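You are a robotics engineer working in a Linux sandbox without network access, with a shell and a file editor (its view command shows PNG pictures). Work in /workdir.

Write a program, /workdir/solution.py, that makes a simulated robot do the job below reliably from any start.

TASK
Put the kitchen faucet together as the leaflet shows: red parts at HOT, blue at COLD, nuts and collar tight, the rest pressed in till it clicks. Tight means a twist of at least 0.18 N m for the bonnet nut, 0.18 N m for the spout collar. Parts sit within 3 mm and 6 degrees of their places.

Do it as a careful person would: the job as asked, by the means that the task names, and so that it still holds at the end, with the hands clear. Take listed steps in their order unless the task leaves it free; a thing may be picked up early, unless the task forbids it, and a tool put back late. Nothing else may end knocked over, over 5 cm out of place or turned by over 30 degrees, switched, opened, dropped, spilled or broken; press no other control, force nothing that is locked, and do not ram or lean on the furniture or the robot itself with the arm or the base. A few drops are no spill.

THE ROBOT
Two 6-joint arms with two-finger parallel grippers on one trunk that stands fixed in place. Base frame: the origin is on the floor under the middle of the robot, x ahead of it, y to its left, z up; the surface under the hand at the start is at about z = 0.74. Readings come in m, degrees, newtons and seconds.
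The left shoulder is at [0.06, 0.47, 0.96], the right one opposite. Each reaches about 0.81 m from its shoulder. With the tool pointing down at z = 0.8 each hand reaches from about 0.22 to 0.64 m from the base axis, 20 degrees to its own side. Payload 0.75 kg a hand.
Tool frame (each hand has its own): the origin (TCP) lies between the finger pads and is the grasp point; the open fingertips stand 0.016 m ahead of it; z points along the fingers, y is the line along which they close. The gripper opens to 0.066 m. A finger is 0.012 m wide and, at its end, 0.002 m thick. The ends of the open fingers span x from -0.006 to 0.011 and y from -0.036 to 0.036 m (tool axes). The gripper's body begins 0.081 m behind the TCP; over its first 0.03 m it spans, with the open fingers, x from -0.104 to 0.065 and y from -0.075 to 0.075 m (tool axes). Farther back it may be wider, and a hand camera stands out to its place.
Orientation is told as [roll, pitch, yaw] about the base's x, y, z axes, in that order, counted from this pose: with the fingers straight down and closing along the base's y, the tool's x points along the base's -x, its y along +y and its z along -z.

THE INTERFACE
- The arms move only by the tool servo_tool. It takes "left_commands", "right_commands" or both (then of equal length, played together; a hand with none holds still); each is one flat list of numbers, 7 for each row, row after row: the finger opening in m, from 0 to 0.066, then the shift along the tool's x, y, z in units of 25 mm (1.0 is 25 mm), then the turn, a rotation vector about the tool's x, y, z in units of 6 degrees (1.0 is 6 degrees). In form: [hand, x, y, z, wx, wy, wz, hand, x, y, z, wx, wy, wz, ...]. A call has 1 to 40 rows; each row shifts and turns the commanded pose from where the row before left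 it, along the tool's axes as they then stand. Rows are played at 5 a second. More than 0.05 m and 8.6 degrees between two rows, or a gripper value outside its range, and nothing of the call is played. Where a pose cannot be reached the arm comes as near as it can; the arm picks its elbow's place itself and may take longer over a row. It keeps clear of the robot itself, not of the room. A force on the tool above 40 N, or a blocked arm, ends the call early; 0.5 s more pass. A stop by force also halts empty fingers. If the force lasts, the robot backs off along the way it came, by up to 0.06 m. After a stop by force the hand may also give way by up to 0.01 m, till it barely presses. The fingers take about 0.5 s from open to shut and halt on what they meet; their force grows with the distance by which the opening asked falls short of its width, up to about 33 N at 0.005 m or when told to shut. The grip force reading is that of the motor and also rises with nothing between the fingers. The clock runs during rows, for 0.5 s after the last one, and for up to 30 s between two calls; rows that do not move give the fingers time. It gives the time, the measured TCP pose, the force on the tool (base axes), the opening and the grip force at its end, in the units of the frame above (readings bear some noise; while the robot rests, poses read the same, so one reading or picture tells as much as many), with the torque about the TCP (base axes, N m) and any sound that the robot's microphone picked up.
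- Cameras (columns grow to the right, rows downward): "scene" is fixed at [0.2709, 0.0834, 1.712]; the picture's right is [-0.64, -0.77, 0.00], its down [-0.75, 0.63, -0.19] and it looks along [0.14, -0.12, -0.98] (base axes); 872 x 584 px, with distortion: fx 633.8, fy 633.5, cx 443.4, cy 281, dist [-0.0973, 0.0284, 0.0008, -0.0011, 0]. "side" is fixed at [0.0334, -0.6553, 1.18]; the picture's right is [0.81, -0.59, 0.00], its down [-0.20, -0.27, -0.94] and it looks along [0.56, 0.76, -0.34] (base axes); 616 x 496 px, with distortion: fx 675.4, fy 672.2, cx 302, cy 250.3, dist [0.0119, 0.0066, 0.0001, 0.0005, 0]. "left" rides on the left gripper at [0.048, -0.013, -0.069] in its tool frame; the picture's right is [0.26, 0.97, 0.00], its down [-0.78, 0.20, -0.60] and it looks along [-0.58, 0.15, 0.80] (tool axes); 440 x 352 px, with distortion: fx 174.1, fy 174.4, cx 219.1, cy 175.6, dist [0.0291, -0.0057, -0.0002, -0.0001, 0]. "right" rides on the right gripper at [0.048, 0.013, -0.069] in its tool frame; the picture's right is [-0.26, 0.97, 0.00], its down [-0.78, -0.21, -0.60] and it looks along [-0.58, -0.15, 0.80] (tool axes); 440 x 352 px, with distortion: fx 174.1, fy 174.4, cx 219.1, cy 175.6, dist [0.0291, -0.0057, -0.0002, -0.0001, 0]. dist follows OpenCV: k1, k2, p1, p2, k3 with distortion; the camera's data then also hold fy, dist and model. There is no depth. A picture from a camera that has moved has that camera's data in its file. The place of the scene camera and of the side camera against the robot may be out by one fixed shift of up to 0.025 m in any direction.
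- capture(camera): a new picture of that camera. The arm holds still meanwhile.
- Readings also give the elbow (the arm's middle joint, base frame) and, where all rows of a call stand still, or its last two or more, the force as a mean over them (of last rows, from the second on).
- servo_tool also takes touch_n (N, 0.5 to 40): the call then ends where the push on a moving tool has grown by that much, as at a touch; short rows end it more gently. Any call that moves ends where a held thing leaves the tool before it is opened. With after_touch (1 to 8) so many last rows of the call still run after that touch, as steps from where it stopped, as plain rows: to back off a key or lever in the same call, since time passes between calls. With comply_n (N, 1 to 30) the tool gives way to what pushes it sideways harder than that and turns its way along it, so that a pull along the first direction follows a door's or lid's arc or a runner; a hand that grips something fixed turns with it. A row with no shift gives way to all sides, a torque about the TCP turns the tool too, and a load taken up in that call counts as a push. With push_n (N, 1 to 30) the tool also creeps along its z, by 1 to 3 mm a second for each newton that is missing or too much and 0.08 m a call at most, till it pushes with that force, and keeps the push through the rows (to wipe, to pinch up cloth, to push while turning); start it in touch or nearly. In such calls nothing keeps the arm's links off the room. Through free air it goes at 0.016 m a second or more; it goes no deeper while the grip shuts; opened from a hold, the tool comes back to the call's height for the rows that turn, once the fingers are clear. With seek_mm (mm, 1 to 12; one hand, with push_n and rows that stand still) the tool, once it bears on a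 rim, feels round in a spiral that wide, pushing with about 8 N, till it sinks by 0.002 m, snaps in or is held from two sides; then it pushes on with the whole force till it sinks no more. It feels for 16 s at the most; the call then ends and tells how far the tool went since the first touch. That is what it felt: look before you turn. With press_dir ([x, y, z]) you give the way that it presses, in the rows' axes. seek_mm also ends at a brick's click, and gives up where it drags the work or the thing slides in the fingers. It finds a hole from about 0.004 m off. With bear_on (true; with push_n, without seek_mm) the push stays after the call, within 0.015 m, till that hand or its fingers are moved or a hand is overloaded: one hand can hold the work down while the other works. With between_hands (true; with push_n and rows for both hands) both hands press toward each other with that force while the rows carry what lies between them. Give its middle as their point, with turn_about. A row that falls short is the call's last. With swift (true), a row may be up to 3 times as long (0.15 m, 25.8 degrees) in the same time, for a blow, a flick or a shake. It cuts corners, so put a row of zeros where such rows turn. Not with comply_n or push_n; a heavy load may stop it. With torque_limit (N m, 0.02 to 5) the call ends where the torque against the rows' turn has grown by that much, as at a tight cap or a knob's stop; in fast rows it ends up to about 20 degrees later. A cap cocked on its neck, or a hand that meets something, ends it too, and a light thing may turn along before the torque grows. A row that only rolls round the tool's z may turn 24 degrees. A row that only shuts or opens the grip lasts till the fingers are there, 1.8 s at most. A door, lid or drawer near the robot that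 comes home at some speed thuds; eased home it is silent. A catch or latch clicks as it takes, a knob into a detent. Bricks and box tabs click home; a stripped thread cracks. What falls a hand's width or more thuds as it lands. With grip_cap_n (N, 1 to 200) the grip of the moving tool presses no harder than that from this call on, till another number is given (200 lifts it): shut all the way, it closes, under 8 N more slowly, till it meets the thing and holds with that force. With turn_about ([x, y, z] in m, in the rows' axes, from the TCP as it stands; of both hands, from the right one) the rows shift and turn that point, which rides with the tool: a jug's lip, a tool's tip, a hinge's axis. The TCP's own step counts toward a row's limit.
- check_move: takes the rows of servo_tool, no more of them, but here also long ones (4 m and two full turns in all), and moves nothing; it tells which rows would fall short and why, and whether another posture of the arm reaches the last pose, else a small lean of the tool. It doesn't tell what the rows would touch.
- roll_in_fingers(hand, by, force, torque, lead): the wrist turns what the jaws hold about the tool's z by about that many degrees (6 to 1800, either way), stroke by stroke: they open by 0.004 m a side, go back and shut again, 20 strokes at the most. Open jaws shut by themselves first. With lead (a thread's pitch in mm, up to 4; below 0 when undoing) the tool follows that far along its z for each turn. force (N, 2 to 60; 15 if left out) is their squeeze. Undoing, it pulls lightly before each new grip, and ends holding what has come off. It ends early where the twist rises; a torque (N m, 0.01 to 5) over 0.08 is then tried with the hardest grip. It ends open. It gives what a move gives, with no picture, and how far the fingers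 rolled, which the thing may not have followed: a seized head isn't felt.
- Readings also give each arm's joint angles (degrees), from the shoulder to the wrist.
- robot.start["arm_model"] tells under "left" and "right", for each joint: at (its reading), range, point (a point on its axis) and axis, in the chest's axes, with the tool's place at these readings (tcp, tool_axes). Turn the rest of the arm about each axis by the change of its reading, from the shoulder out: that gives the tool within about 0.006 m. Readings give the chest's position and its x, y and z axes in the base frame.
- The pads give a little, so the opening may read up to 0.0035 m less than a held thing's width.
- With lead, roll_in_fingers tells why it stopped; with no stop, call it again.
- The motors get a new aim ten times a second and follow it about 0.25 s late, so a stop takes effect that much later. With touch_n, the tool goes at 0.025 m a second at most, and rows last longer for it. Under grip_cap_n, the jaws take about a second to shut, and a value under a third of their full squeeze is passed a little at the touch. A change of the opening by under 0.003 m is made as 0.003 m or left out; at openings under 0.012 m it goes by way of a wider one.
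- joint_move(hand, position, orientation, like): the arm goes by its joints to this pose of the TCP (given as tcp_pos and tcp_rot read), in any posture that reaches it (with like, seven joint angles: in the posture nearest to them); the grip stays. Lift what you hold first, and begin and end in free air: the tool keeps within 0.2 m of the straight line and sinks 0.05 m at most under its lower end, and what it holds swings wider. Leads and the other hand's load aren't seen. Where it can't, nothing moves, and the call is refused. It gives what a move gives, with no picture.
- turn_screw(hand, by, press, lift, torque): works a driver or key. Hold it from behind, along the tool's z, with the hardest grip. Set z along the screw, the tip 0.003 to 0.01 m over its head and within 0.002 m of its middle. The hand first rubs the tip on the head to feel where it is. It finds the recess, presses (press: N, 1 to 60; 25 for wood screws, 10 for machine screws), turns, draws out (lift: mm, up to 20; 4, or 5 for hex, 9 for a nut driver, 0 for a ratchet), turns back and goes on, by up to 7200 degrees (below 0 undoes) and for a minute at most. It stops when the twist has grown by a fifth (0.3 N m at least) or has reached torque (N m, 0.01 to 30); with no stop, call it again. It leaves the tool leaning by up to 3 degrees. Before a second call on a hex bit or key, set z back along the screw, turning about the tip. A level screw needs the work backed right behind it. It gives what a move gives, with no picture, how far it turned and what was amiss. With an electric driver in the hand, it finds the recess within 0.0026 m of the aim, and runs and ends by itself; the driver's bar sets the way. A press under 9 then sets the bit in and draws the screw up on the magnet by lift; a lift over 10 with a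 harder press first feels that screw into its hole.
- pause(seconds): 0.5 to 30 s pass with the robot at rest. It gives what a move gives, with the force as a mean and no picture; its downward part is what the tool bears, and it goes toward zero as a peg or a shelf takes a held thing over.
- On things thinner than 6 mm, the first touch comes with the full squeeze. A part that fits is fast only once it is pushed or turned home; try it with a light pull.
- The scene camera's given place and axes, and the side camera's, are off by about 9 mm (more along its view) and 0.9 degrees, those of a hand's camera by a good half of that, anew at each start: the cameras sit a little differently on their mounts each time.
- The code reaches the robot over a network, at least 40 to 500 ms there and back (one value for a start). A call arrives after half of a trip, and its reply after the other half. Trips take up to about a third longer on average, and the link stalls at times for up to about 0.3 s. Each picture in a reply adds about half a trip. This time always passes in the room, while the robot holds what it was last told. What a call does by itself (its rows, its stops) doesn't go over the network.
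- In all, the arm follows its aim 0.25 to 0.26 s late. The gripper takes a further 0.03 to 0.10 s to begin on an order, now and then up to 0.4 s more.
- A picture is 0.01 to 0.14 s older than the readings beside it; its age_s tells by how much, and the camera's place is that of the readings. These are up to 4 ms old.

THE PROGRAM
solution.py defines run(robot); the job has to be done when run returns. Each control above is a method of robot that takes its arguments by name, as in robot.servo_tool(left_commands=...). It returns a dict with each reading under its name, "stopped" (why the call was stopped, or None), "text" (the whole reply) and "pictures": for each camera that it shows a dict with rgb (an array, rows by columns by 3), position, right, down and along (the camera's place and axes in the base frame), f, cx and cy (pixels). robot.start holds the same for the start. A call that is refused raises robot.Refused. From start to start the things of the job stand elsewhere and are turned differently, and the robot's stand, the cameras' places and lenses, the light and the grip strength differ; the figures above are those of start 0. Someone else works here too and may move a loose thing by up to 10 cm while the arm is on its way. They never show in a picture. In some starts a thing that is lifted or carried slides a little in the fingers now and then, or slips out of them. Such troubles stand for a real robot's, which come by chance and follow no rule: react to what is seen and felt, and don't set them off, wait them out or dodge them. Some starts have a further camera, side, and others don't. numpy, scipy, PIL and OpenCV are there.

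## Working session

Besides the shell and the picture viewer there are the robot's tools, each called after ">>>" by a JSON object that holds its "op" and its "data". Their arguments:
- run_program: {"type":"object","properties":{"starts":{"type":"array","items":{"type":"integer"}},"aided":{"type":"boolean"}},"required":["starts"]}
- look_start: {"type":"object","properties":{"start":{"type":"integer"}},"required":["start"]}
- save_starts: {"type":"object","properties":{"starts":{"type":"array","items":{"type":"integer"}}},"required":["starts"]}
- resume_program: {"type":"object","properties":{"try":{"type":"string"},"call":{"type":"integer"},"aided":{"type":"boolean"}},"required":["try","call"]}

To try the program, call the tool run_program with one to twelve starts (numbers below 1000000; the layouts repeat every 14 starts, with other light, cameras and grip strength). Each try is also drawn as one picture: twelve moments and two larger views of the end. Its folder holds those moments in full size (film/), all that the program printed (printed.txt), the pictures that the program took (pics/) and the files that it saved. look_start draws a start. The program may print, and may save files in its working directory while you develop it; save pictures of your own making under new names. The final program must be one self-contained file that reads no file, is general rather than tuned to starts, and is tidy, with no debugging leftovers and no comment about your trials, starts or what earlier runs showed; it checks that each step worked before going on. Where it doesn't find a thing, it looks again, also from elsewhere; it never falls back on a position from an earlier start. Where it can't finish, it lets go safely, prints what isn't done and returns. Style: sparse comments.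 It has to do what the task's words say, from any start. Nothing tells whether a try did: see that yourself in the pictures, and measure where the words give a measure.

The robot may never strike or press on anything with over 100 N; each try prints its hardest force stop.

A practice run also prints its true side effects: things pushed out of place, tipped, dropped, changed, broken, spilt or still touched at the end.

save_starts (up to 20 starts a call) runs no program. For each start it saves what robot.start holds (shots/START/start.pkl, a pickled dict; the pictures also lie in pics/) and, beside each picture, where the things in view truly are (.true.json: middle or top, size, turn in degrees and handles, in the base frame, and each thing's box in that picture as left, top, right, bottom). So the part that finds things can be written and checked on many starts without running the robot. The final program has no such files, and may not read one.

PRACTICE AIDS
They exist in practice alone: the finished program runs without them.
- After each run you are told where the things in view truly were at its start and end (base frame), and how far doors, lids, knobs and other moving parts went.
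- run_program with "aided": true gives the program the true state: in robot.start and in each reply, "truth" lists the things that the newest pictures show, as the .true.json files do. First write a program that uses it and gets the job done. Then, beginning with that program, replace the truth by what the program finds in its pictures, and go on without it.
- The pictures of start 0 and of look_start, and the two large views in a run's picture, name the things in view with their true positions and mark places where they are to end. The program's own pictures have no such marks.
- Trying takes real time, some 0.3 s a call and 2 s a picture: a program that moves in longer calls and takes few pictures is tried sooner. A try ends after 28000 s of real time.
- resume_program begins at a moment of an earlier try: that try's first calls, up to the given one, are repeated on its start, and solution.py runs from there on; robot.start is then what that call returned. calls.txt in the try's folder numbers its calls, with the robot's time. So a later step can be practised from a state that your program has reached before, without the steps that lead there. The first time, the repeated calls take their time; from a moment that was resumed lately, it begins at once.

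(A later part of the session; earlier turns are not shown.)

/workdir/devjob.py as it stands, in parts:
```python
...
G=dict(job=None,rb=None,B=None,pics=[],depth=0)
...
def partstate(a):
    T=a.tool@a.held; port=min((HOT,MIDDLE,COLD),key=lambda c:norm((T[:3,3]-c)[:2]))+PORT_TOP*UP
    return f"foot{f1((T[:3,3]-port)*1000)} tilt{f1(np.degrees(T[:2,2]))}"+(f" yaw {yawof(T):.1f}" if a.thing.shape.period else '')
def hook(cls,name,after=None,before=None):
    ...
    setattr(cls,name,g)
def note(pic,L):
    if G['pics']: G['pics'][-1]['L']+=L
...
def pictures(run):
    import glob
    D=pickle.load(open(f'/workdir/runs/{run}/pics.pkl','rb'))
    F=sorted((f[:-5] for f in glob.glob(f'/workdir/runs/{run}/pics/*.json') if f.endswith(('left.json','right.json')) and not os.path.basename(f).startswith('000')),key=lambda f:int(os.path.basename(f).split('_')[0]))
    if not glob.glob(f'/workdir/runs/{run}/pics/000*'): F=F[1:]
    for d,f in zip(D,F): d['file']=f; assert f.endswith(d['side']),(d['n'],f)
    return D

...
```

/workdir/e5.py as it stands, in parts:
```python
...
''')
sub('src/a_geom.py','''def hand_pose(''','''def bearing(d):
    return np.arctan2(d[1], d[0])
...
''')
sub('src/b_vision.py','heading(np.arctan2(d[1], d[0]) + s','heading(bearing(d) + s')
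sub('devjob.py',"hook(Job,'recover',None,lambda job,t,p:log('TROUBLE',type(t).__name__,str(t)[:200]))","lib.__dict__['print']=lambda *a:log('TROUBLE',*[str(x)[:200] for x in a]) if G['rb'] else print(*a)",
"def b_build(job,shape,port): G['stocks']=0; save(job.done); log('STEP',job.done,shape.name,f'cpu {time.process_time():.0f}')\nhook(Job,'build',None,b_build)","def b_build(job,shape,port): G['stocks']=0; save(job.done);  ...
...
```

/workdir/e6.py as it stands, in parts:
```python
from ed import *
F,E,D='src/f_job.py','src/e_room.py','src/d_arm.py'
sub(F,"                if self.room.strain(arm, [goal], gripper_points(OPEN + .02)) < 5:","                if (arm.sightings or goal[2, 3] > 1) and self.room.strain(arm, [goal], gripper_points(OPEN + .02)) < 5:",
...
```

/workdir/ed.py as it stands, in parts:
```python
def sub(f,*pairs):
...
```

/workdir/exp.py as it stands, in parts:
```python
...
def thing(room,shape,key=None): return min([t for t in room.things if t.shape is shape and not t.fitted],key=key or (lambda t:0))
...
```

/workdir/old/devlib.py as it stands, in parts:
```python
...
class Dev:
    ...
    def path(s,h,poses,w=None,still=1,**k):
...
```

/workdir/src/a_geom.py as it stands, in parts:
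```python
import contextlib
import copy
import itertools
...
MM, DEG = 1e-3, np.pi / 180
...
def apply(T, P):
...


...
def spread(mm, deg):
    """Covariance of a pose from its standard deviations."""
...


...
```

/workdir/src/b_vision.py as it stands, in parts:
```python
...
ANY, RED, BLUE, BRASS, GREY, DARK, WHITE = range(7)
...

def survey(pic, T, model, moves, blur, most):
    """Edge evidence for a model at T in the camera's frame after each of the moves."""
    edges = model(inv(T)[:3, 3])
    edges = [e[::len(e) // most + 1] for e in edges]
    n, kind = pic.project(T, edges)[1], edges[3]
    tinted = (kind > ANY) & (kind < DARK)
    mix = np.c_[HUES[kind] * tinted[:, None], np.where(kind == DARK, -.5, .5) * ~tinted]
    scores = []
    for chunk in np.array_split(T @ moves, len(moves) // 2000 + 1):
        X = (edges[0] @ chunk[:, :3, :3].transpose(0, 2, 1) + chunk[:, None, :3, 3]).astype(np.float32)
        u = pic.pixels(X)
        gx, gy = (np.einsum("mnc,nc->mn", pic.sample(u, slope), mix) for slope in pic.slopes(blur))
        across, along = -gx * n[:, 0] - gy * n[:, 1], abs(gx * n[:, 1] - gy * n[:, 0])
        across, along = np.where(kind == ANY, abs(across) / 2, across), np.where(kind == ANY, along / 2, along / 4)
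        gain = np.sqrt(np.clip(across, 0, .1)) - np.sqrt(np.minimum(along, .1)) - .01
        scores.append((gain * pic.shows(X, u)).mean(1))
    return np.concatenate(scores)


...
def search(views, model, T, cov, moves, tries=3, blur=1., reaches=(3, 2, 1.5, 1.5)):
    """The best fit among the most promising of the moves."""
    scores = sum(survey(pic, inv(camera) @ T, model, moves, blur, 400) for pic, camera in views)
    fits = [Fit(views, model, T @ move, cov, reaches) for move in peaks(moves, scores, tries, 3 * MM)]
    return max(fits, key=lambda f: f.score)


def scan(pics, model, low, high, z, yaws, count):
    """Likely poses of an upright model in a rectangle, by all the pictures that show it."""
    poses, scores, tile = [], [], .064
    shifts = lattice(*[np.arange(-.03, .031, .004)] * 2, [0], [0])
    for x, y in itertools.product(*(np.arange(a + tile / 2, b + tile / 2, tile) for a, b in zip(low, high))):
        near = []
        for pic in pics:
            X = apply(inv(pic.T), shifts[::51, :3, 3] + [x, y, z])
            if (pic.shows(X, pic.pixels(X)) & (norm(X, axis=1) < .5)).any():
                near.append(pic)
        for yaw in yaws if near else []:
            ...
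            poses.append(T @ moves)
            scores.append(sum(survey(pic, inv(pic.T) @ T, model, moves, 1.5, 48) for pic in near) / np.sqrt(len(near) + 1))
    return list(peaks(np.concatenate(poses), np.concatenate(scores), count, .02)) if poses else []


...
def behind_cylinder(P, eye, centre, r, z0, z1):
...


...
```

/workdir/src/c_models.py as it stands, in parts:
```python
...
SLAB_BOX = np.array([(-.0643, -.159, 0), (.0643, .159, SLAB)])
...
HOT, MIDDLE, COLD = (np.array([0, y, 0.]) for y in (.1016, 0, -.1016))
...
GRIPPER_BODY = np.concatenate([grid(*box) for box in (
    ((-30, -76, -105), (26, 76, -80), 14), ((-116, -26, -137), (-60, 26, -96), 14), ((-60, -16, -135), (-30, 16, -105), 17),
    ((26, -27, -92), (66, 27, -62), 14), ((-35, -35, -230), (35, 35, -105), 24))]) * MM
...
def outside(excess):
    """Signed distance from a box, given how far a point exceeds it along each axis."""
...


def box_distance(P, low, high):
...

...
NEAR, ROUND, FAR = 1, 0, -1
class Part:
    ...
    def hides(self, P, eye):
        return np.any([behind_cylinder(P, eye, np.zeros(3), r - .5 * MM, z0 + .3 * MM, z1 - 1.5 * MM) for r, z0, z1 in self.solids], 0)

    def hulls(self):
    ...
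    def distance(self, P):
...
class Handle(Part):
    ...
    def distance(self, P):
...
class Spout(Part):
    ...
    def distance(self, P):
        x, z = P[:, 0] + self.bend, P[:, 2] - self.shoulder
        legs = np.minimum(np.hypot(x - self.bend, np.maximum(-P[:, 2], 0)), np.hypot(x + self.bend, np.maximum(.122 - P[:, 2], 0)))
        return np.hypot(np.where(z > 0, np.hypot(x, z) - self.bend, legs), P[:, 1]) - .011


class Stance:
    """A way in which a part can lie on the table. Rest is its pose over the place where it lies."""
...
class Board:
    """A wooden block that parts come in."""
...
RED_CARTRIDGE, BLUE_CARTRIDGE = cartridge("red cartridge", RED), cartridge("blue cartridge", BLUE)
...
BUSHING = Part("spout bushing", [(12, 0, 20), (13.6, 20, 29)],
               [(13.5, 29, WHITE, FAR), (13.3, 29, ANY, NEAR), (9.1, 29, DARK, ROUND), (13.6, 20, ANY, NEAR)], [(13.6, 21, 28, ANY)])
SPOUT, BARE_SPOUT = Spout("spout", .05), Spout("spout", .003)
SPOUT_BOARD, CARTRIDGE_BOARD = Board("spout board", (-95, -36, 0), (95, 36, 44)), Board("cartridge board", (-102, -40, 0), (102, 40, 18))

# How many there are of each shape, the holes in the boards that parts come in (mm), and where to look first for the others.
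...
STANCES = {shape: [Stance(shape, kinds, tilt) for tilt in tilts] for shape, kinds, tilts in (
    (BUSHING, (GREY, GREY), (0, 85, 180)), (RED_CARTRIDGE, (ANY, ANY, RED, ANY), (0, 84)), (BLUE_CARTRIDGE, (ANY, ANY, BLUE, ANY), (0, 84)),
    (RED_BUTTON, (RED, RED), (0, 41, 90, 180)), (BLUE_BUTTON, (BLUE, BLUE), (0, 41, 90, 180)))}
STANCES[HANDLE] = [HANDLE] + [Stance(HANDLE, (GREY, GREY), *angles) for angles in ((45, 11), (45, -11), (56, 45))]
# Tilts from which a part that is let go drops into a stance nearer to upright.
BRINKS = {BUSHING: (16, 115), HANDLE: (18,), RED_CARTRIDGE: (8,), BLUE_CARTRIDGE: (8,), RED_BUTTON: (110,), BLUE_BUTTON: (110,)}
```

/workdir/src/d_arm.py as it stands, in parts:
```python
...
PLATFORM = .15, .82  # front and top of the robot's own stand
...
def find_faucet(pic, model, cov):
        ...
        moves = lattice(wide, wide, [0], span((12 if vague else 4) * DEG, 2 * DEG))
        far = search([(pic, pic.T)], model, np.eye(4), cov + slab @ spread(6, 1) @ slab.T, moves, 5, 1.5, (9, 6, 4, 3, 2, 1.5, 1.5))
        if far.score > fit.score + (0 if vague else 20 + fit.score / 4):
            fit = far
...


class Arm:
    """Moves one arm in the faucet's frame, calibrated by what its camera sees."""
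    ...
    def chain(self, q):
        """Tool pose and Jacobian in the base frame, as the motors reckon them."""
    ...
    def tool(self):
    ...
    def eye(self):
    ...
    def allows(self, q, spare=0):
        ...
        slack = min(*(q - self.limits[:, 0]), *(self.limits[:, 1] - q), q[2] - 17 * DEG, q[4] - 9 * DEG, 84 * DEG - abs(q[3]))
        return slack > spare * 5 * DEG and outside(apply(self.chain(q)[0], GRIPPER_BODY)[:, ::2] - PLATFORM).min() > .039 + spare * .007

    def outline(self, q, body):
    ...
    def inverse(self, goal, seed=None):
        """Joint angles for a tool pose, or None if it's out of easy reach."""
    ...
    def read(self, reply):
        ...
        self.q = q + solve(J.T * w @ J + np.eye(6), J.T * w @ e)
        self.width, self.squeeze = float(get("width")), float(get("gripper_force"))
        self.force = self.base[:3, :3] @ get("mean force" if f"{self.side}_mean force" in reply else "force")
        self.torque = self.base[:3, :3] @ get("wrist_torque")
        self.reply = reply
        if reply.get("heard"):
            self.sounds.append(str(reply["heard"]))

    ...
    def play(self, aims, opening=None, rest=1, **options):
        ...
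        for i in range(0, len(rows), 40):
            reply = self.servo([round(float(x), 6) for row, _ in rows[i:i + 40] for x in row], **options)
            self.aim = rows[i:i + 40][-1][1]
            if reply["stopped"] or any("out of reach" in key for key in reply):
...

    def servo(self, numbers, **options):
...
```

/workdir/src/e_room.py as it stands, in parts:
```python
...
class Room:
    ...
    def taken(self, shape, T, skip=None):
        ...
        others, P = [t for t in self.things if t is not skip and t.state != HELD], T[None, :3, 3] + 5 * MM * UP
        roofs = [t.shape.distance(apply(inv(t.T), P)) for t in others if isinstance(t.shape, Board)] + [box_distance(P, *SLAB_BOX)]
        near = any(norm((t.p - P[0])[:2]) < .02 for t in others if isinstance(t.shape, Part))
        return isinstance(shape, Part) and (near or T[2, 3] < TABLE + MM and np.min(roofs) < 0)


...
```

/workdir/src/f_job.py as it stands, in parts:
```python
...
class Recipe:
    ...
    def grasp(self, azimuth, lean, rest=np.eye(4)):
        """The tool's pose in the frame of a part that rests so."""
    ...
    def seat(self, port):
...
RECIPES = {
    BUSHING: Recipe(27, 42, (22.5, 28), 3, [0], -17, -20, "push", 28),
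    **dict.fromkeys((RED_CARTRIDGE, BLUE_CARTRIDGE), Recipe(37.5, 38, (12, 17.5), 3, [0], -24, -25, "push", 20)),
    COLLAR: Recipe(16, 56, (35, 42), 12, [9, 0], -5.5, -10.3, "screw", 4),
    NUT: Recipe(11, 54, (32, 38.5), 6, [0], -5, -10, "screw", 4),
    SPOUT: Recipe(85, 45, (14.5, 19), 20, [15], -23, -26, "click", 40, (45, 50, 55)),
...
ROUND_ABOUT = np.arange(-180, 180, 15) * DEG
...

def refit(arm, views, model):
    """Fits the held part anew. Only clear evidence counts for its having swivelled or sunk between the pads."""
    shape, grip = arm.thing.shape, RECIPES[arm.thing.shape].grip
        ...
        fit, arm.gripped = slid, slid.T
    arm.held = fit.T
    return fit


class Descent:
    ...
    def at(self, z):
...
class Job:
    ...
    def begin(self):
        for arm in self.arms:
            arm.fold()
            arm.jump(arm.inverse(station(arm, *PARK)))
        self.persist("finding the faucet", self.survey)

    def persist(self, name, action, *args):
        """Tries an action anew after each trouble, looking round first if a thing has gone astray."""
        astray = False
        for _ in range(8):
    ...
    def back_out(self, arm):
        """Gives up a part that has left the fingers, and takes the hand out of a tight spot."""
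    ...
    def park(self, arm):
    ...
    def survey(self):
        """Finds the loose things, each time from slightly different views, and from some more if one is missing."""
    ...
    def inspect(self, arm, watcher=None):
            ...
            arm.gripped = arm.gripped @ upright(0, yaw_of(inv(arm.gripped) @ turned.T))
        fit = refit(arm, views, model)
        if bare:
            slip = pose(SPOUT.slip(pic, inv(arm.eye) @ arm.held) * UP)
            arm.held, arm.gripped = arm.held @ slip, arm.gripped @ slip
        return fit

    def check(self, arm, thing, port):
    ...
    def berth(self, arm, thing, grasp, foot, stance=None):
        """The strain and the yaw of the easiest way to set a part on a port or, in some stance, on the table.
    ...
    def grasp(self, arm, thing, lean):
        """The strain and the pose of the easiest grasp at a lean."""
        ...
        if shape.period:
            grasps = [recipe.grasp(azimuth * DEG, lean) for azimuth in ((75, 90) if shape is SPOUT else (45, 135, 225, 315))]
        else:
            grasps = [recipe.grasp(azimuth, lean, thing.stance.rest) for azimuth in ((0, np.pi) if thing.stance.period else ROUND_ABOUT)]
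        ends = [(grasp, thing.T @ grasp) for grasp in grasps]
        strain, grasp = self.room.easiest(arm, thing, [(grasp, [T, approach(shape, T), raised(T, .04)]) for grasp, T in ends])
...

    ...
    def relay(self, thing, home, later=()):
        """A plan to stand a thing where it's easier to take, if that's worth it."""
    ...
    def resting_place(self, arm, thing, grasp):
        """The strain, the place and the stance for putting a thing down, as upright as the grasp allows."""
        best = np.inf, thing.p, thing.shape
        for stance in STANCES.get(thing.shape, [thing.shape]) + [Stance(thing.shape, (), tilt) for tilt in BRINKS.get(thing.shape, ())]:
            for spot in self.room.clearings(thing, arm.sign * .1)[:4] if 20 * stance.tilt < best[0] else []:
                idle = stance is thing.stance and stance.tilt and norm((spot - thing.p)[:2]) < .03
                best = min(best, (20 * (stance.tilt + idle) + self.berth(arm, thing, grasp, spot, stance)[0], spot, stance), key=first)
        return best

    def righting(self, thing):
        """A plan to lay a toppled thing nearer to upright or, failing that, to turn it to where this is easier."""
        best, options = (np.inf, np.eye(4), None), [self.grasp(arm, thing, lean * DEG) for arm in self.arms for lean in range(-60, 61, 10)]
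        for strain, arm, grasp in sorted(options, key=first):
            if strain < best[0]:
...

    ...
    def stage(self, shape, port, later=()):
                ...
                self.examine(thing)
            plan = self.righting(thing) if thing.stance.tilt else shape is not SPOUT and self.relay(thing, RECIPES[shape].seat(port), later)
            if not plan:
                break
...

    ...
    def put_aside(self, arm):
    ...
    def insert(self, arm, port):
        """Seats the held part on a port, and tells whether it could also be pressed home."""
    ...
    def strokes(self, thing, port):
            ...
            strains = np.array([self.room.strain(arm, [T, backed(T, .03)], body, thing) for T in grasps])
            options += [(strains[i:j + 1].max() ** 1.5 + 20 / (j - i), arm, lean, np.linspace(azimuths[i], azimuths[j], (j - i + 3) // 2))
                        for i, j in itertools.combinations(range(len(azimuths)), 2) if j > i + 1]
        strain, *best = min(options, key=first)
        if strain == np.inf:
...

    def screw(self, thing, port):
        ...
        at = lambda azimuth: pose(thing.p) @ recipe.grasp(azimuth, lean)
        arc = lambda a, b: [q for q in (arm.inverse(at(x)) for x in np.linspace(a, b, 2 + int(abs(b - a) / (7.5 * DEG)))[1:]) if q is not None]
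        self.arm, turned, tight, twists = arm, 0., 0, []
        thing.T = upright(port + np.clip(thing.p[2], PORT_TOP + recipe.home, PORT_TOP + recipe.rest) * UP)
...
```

```bash
cd /workdir && cat > /tmp/tidy.py <<'EOF'
import sys; sys.path.insert(0,'/workdir')
from ed import *
sub('src/a_geom.py','import contextlib\n','''"""Puts the kitchen faucet together.

Each hand's camera is calibrated on the faucet's body and on the hand's own fingers, and all poses are kept in the
faucet's frame: its origin is on the floor under the middle port, with HOT toward +y. Parts are found by fitting
their edges, measured again in the fingers, and checked by sight once they are pressed or screwed home."""

import contextlib
''')
sub('src/b_vision.py','def survey(pic','def evidence(pic','sum(survey(pic, inv(camera)','sum(evidence(pic, inv(camera)',
'''            scores.append(sum(survey(pic, inv(pic.T) @ T, model, moves, 1.5, 48) for pic in near) / np.sqrt(len(near) + 1))
''','''            total = sum(evidence(pic, inv(pic.T) @ T, model, moves, 1.5, 48) for pic in near)
            scores.append(total / np.sqrt(len(near) + 1))
''')
sub('src/c_models.py',
'''        return np.any([behind_cylinder(P, eye, np.zeros(3), r - .5 * MM, z0 + .3 * MM, z1 - 1.5 * MM) for r, z0, z1 in self.solids], 0)
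''','''        cores = self.solids + np.array([-.5, .3, -1.5]) * MM
        return np.any([behind_cylinder(P, eye, np.zeros(3), *core) for core in cores], 0)
''',
'''        legs = np.minimum(np.hypot(x - self.bend, np.maximum(-P[:, 2], 0)), np.hypot(x + self.bend, np.maximum(.122 - P[:, 2], 0)))
''','''        legs = np.minimum(np.hypot(x - self.bend, np.maximum(-P[:, 2], 0)),
                          np.hypot(x + self.bend, np.maximum(.122 - P[:, 2], 0)))
''',
'''               [(13.5, 29, WHITE, FAR), (13.3, 29, ANY, NEAR), (9.1, 29, DARK, ROUND), (13.6, 20, ANY, NEAR)], [(13.6, 21, 28, ANY)])
''','''               [(13.5, 29, WHITE, FAR), (13.3, 29, ANY, NEAR), (9.1, 29, DARK, ROUND), (13.6, 20, ANY, NEAR)],
               [(13.6, 21, 28, ANY)])
''',
'''SPOUT_BOARD, CARTRIDGE_BOARD = Board("spout board", (-95, -36, 0), (95, 36, 44)), Board("cartridge board", (-102, -40, 0), (102, 40, 18))
''','''SPOUT_BOARD = Board("spout board", (-95, -36, 0), (95, 36, 44))
CARTRIDGE_BOARD = Board("cartridge board", (-102, -40, 0), (102, 40, 18))
''',
'''    (BUSHING, (GREY, GREY), (0, 85, 180)), (RED_CARTRIDGE, (ANY, ANY, RED, ANY), (0, 84)), (BLUE_CARTRIDGE, (ANY, ANY, BLUE, ANY), (0, 84)),
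''','''    (BUSHING, (GREY, GREY), (0, 85, 180)),
    (RED_CARTRIDGE, (ANY, ANY, RED, ANY), (0, 84)), (BLUE_CARTRIDGE, (ANY, ANY, BLUE, ANY), (0, 84)),
''')
sub('src/d_arm.py',
'''        far = search([(pic, pic.T)], model, np.eye(4), cov + slab @ spread(6, 1) @ slab.T, moves, 5, 1.5, (9, 6, 4, 3, 2, 1.5, 1.5))
''','''        loose = cov + slab @ spread(6, 1) @ slab.T
        far = search([(pic, pic.T)], model, np.eye(4), loose, moves, 5, 1.5, (9, 6, 4, 3, 2, 1.5, 1.5))
''',
'''        return slack > spare * 5 * DEG and outside(apply(self.chain(q)[0], GRIPPER_BODY)[:, ::2] - PLATFORM).min() > .039 + spare * .007
''','''        if slack <= spare * 5 * DEG:
            return False
        return outside(apply(self.chain(q)[0], GRIPPER_BODY)[:, ::2] - PLATFORM).min() > .039 + spare * .007
''',
'''        self.width, self.squeeze = float(get("width")), float(get("gripper_force"))
        self.force = self.base[:3, :3] @ get("mean force" if f"{self.side}_mean force" in reply else "force")
        self.torque = self.base[:3, :3] @ get("wrist_torque")
        self.reply = reply
''','''        self.width, self.torque = float(get("width")), self.base[:3, :3] @ get("wrist_torque")
''',
'''            reply = self.servo([round(float(x), 6) for row, _ in rows[i:i + 40] for x in row], **options)
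''','''            reply = self.servo([round(float(x), 6) for row, _ in rows[i:i + 40] for x in row], **options)
''')
sub('src/e_room.py',
'''        roofs = [t.shape.distance(apply(inv(t.T), P)) for t in others if isinstance(t.shape, Board)] + [box_distance(P, *SLAB_BOX)]
''','''        roofs = [t.shape.distance(apply(inv(t.T), P)) for t in others if isinstance(t.shape, Board)]
        roofs.append(box_distance(P, *SLAB_BOX))
''')
sub('src/f_job.py',
'''    arm.held = fit.T
    return fit
''','''    arm.held = fit.T
''',
'''        fit = refit(arm, views, model)
''','''        refit(arm, views, model)
''',
'''arm.gripped @ slip
        return fit
''','''arm.gripped @ slip
''',
'''            grasps = [recipe.grasp(azimuth * DEG, lean) for azimuth in ((75, 90) if shape is SPOUT else (45, 135, 225, 315))]
        else:
            grasps = [recipe.grasp(azimuth, lean, thing.stance.rest) for azimuth in ((0, np.pi) if thing.stance.period else ROUND_ABOUT)]
''','''            azimuths, rest = np.radians((75, 90) if shape is SPOUT else (45, 135, 225, 315)), np.eye(4)
        else:
            azimuths, rest = (0, np.pi) if thing.stance.period else ROUND_ABOUT, thing.stance.rest
        grasps = [recipe.grasp(azimuth, lean, rest) for azimuth in azimuths]
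''',
'''        best = np.inf, thing.p, thing.shape
        for stance in STANCES.get(thing.shape, [thing.shape]) + [Stance(thing.shape, (), tilt) for tilt in BRINKS.get(thing.shape, ())]:
''','''        best = np.inf, thing.p, thing.shape
        brinks = [Stance(thing.shape, (), tilt) for tilt in BRINKS.get(thing.shape, ())]
        for stance in STANCES.get(thing.shape, [thing.shape]) + brinks:
''',
'''                best = min(best, (20 * (stance.tilt + idle) + self.berth(arm, thing, grasp, spot, stance)[0], spot, stance), key=first)
''','''                strain = 20 * (stance.tilt + idle) + self.berth(arm, thing, grasp, spot, stance)[0]
                best = min(best, (strain, spot, stance), key=first)
''',
'''        best, options = (np.inf, np.eye(4), None), [self.grasp(arm, thing, lean * DEG) for arm in self.arms for lean in range(-60, 61, 10)]
''','''        best = np.inf, np.eye(4), None
        options = [self.grasp(arm, thing, lean * DEG) for arm in self.arms for lean in range(-60, 61, 10)]
''',
'''            plan = self.righting(thing) if thing.stance.tilt else shape is not SPOUT and self.relay(thing, RECIPES[shape].seat(port), later)
''','''            if thing.stance.tilt:
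                plan = self.righting(thing)
            else:
                plan = shape is not SPOUT and self.relay(thing, RECIPES[shape].seat(port), later)
''',
'''            options += [(strains[i:j + 1].max() ** 1.5 + 20 / (j - i), arm, lean, np.linspace(azimuths[i], azimuths[j], (j - i + 3) // 2))
                        for i, j in itertools.combinations(range(len(azimuths)), 2) if j > i + 1]
''','''            for i, j in itertools.combinations(range(len(azimuths)), 2):
                if j > i + 1:
                    stroke = np.linspace(azimuths[i], azimuths[j], (j - i + 3) // 2)
                    options.append((strains[i:j + 1].max() ** 1.5 + 20 / (j - i), arm, lean, stroke))
''',
'''        arc = lambda a, b: [q for q in (arm.inverse(at(x)) for x in np.linspace(a, b, 2 + int(abs(b - a) / (7.5 * DEG)))[1:]) if q is not None]
''','''        steps = lambda a, b: np.linspace(a, b, 2 + int(abs(b - a) / (7.5 * DEG)))[1:]
        arc = lambda a, b: [q for q in (arm.inverse(at(x)) for x in steps(a, b)) if q is not None]
''',
'''        for arm in self.arms:
            try:
                if arm.thing:
                    self.put_aside(arm)
                self.park(arm)
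            except self.faults as trouble:
                print(trouble)
''','''        for arm in self.arms * 3:
            try:
                if arm.thing:
                    self.put_aside(arm)
                self.park(arm)
            except self.faults as trouble:
                print(trouble)
                with contextlib.suppress(*self.faults):
                    self.back_out(arm)
''')
sub('devjob.py',
'''def note(pic,L):''','''_read=Arm.read
def read_more(a,reply):
    _read(a,reply); get=lambda n:np.array(reply[f"{a.side}_{n}"],float)
    a.squeeze=float(get("gripper_force")); a.force=a.base[:3,:3]@get("mean force" if f"{a.side}_mean force" in reply else "force"); a.reply=reply
Arm.read=read_more
def note(pic,L):''',
'''    T=a.tool@a.held
    for P in G['pics'][-1-bool(w):]''','''    T=a.tool@a.held; f=G['last_fit']
    for P in G['pics'][-1-bool(w):]''')
EOF
python /tmp/tidy.py && awk 'length>130 {print FILENAME": "FNR": "length}' src/*.py; ./build.sh && python -m pyflakes solution.py 2>&1 | head; python -c "import devjob"; grep -n "#" solution.py | grep -v -- "-----"; cp -r src old/src_045
```

```text
1840 solution.py
python3.13: No module named pyflakes
286:# A model maps the eye's place to its visible edges: points, tangents, outward directions, kinds.
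609:# How many there are of each shape, the holes in the boards that parts come in (mm), and where to look first for the others.
621:# Tilts from which a part that is let go drops into a stance nearer to upright.
637:PLATFORM = .15, .82  # front and top of the robot's own stand
638:PAD, WRIST = np.array([.0034, 0, .011]), np.array([0, 0, -.2])  # the middle of the grip and of the wrist, in the tool's frame
684:    # Kinematics
746:    # Motion
887:    # Sight
1217:# The left hand's x, y, z, azimuth and lean; the right hand's are their mirror images.
1222:ROLLED_OVER = np.array([-25, -30, -35, -40]) * DEG  # leans that reach under the spout
1389:    # Looking
1495:    # Planning
1568:                spin = upright(0, 0 if thing.stance.period else bearing(grasp[:3, 2]))  # what stands on its head can tip any way
1574:    # Handling
```

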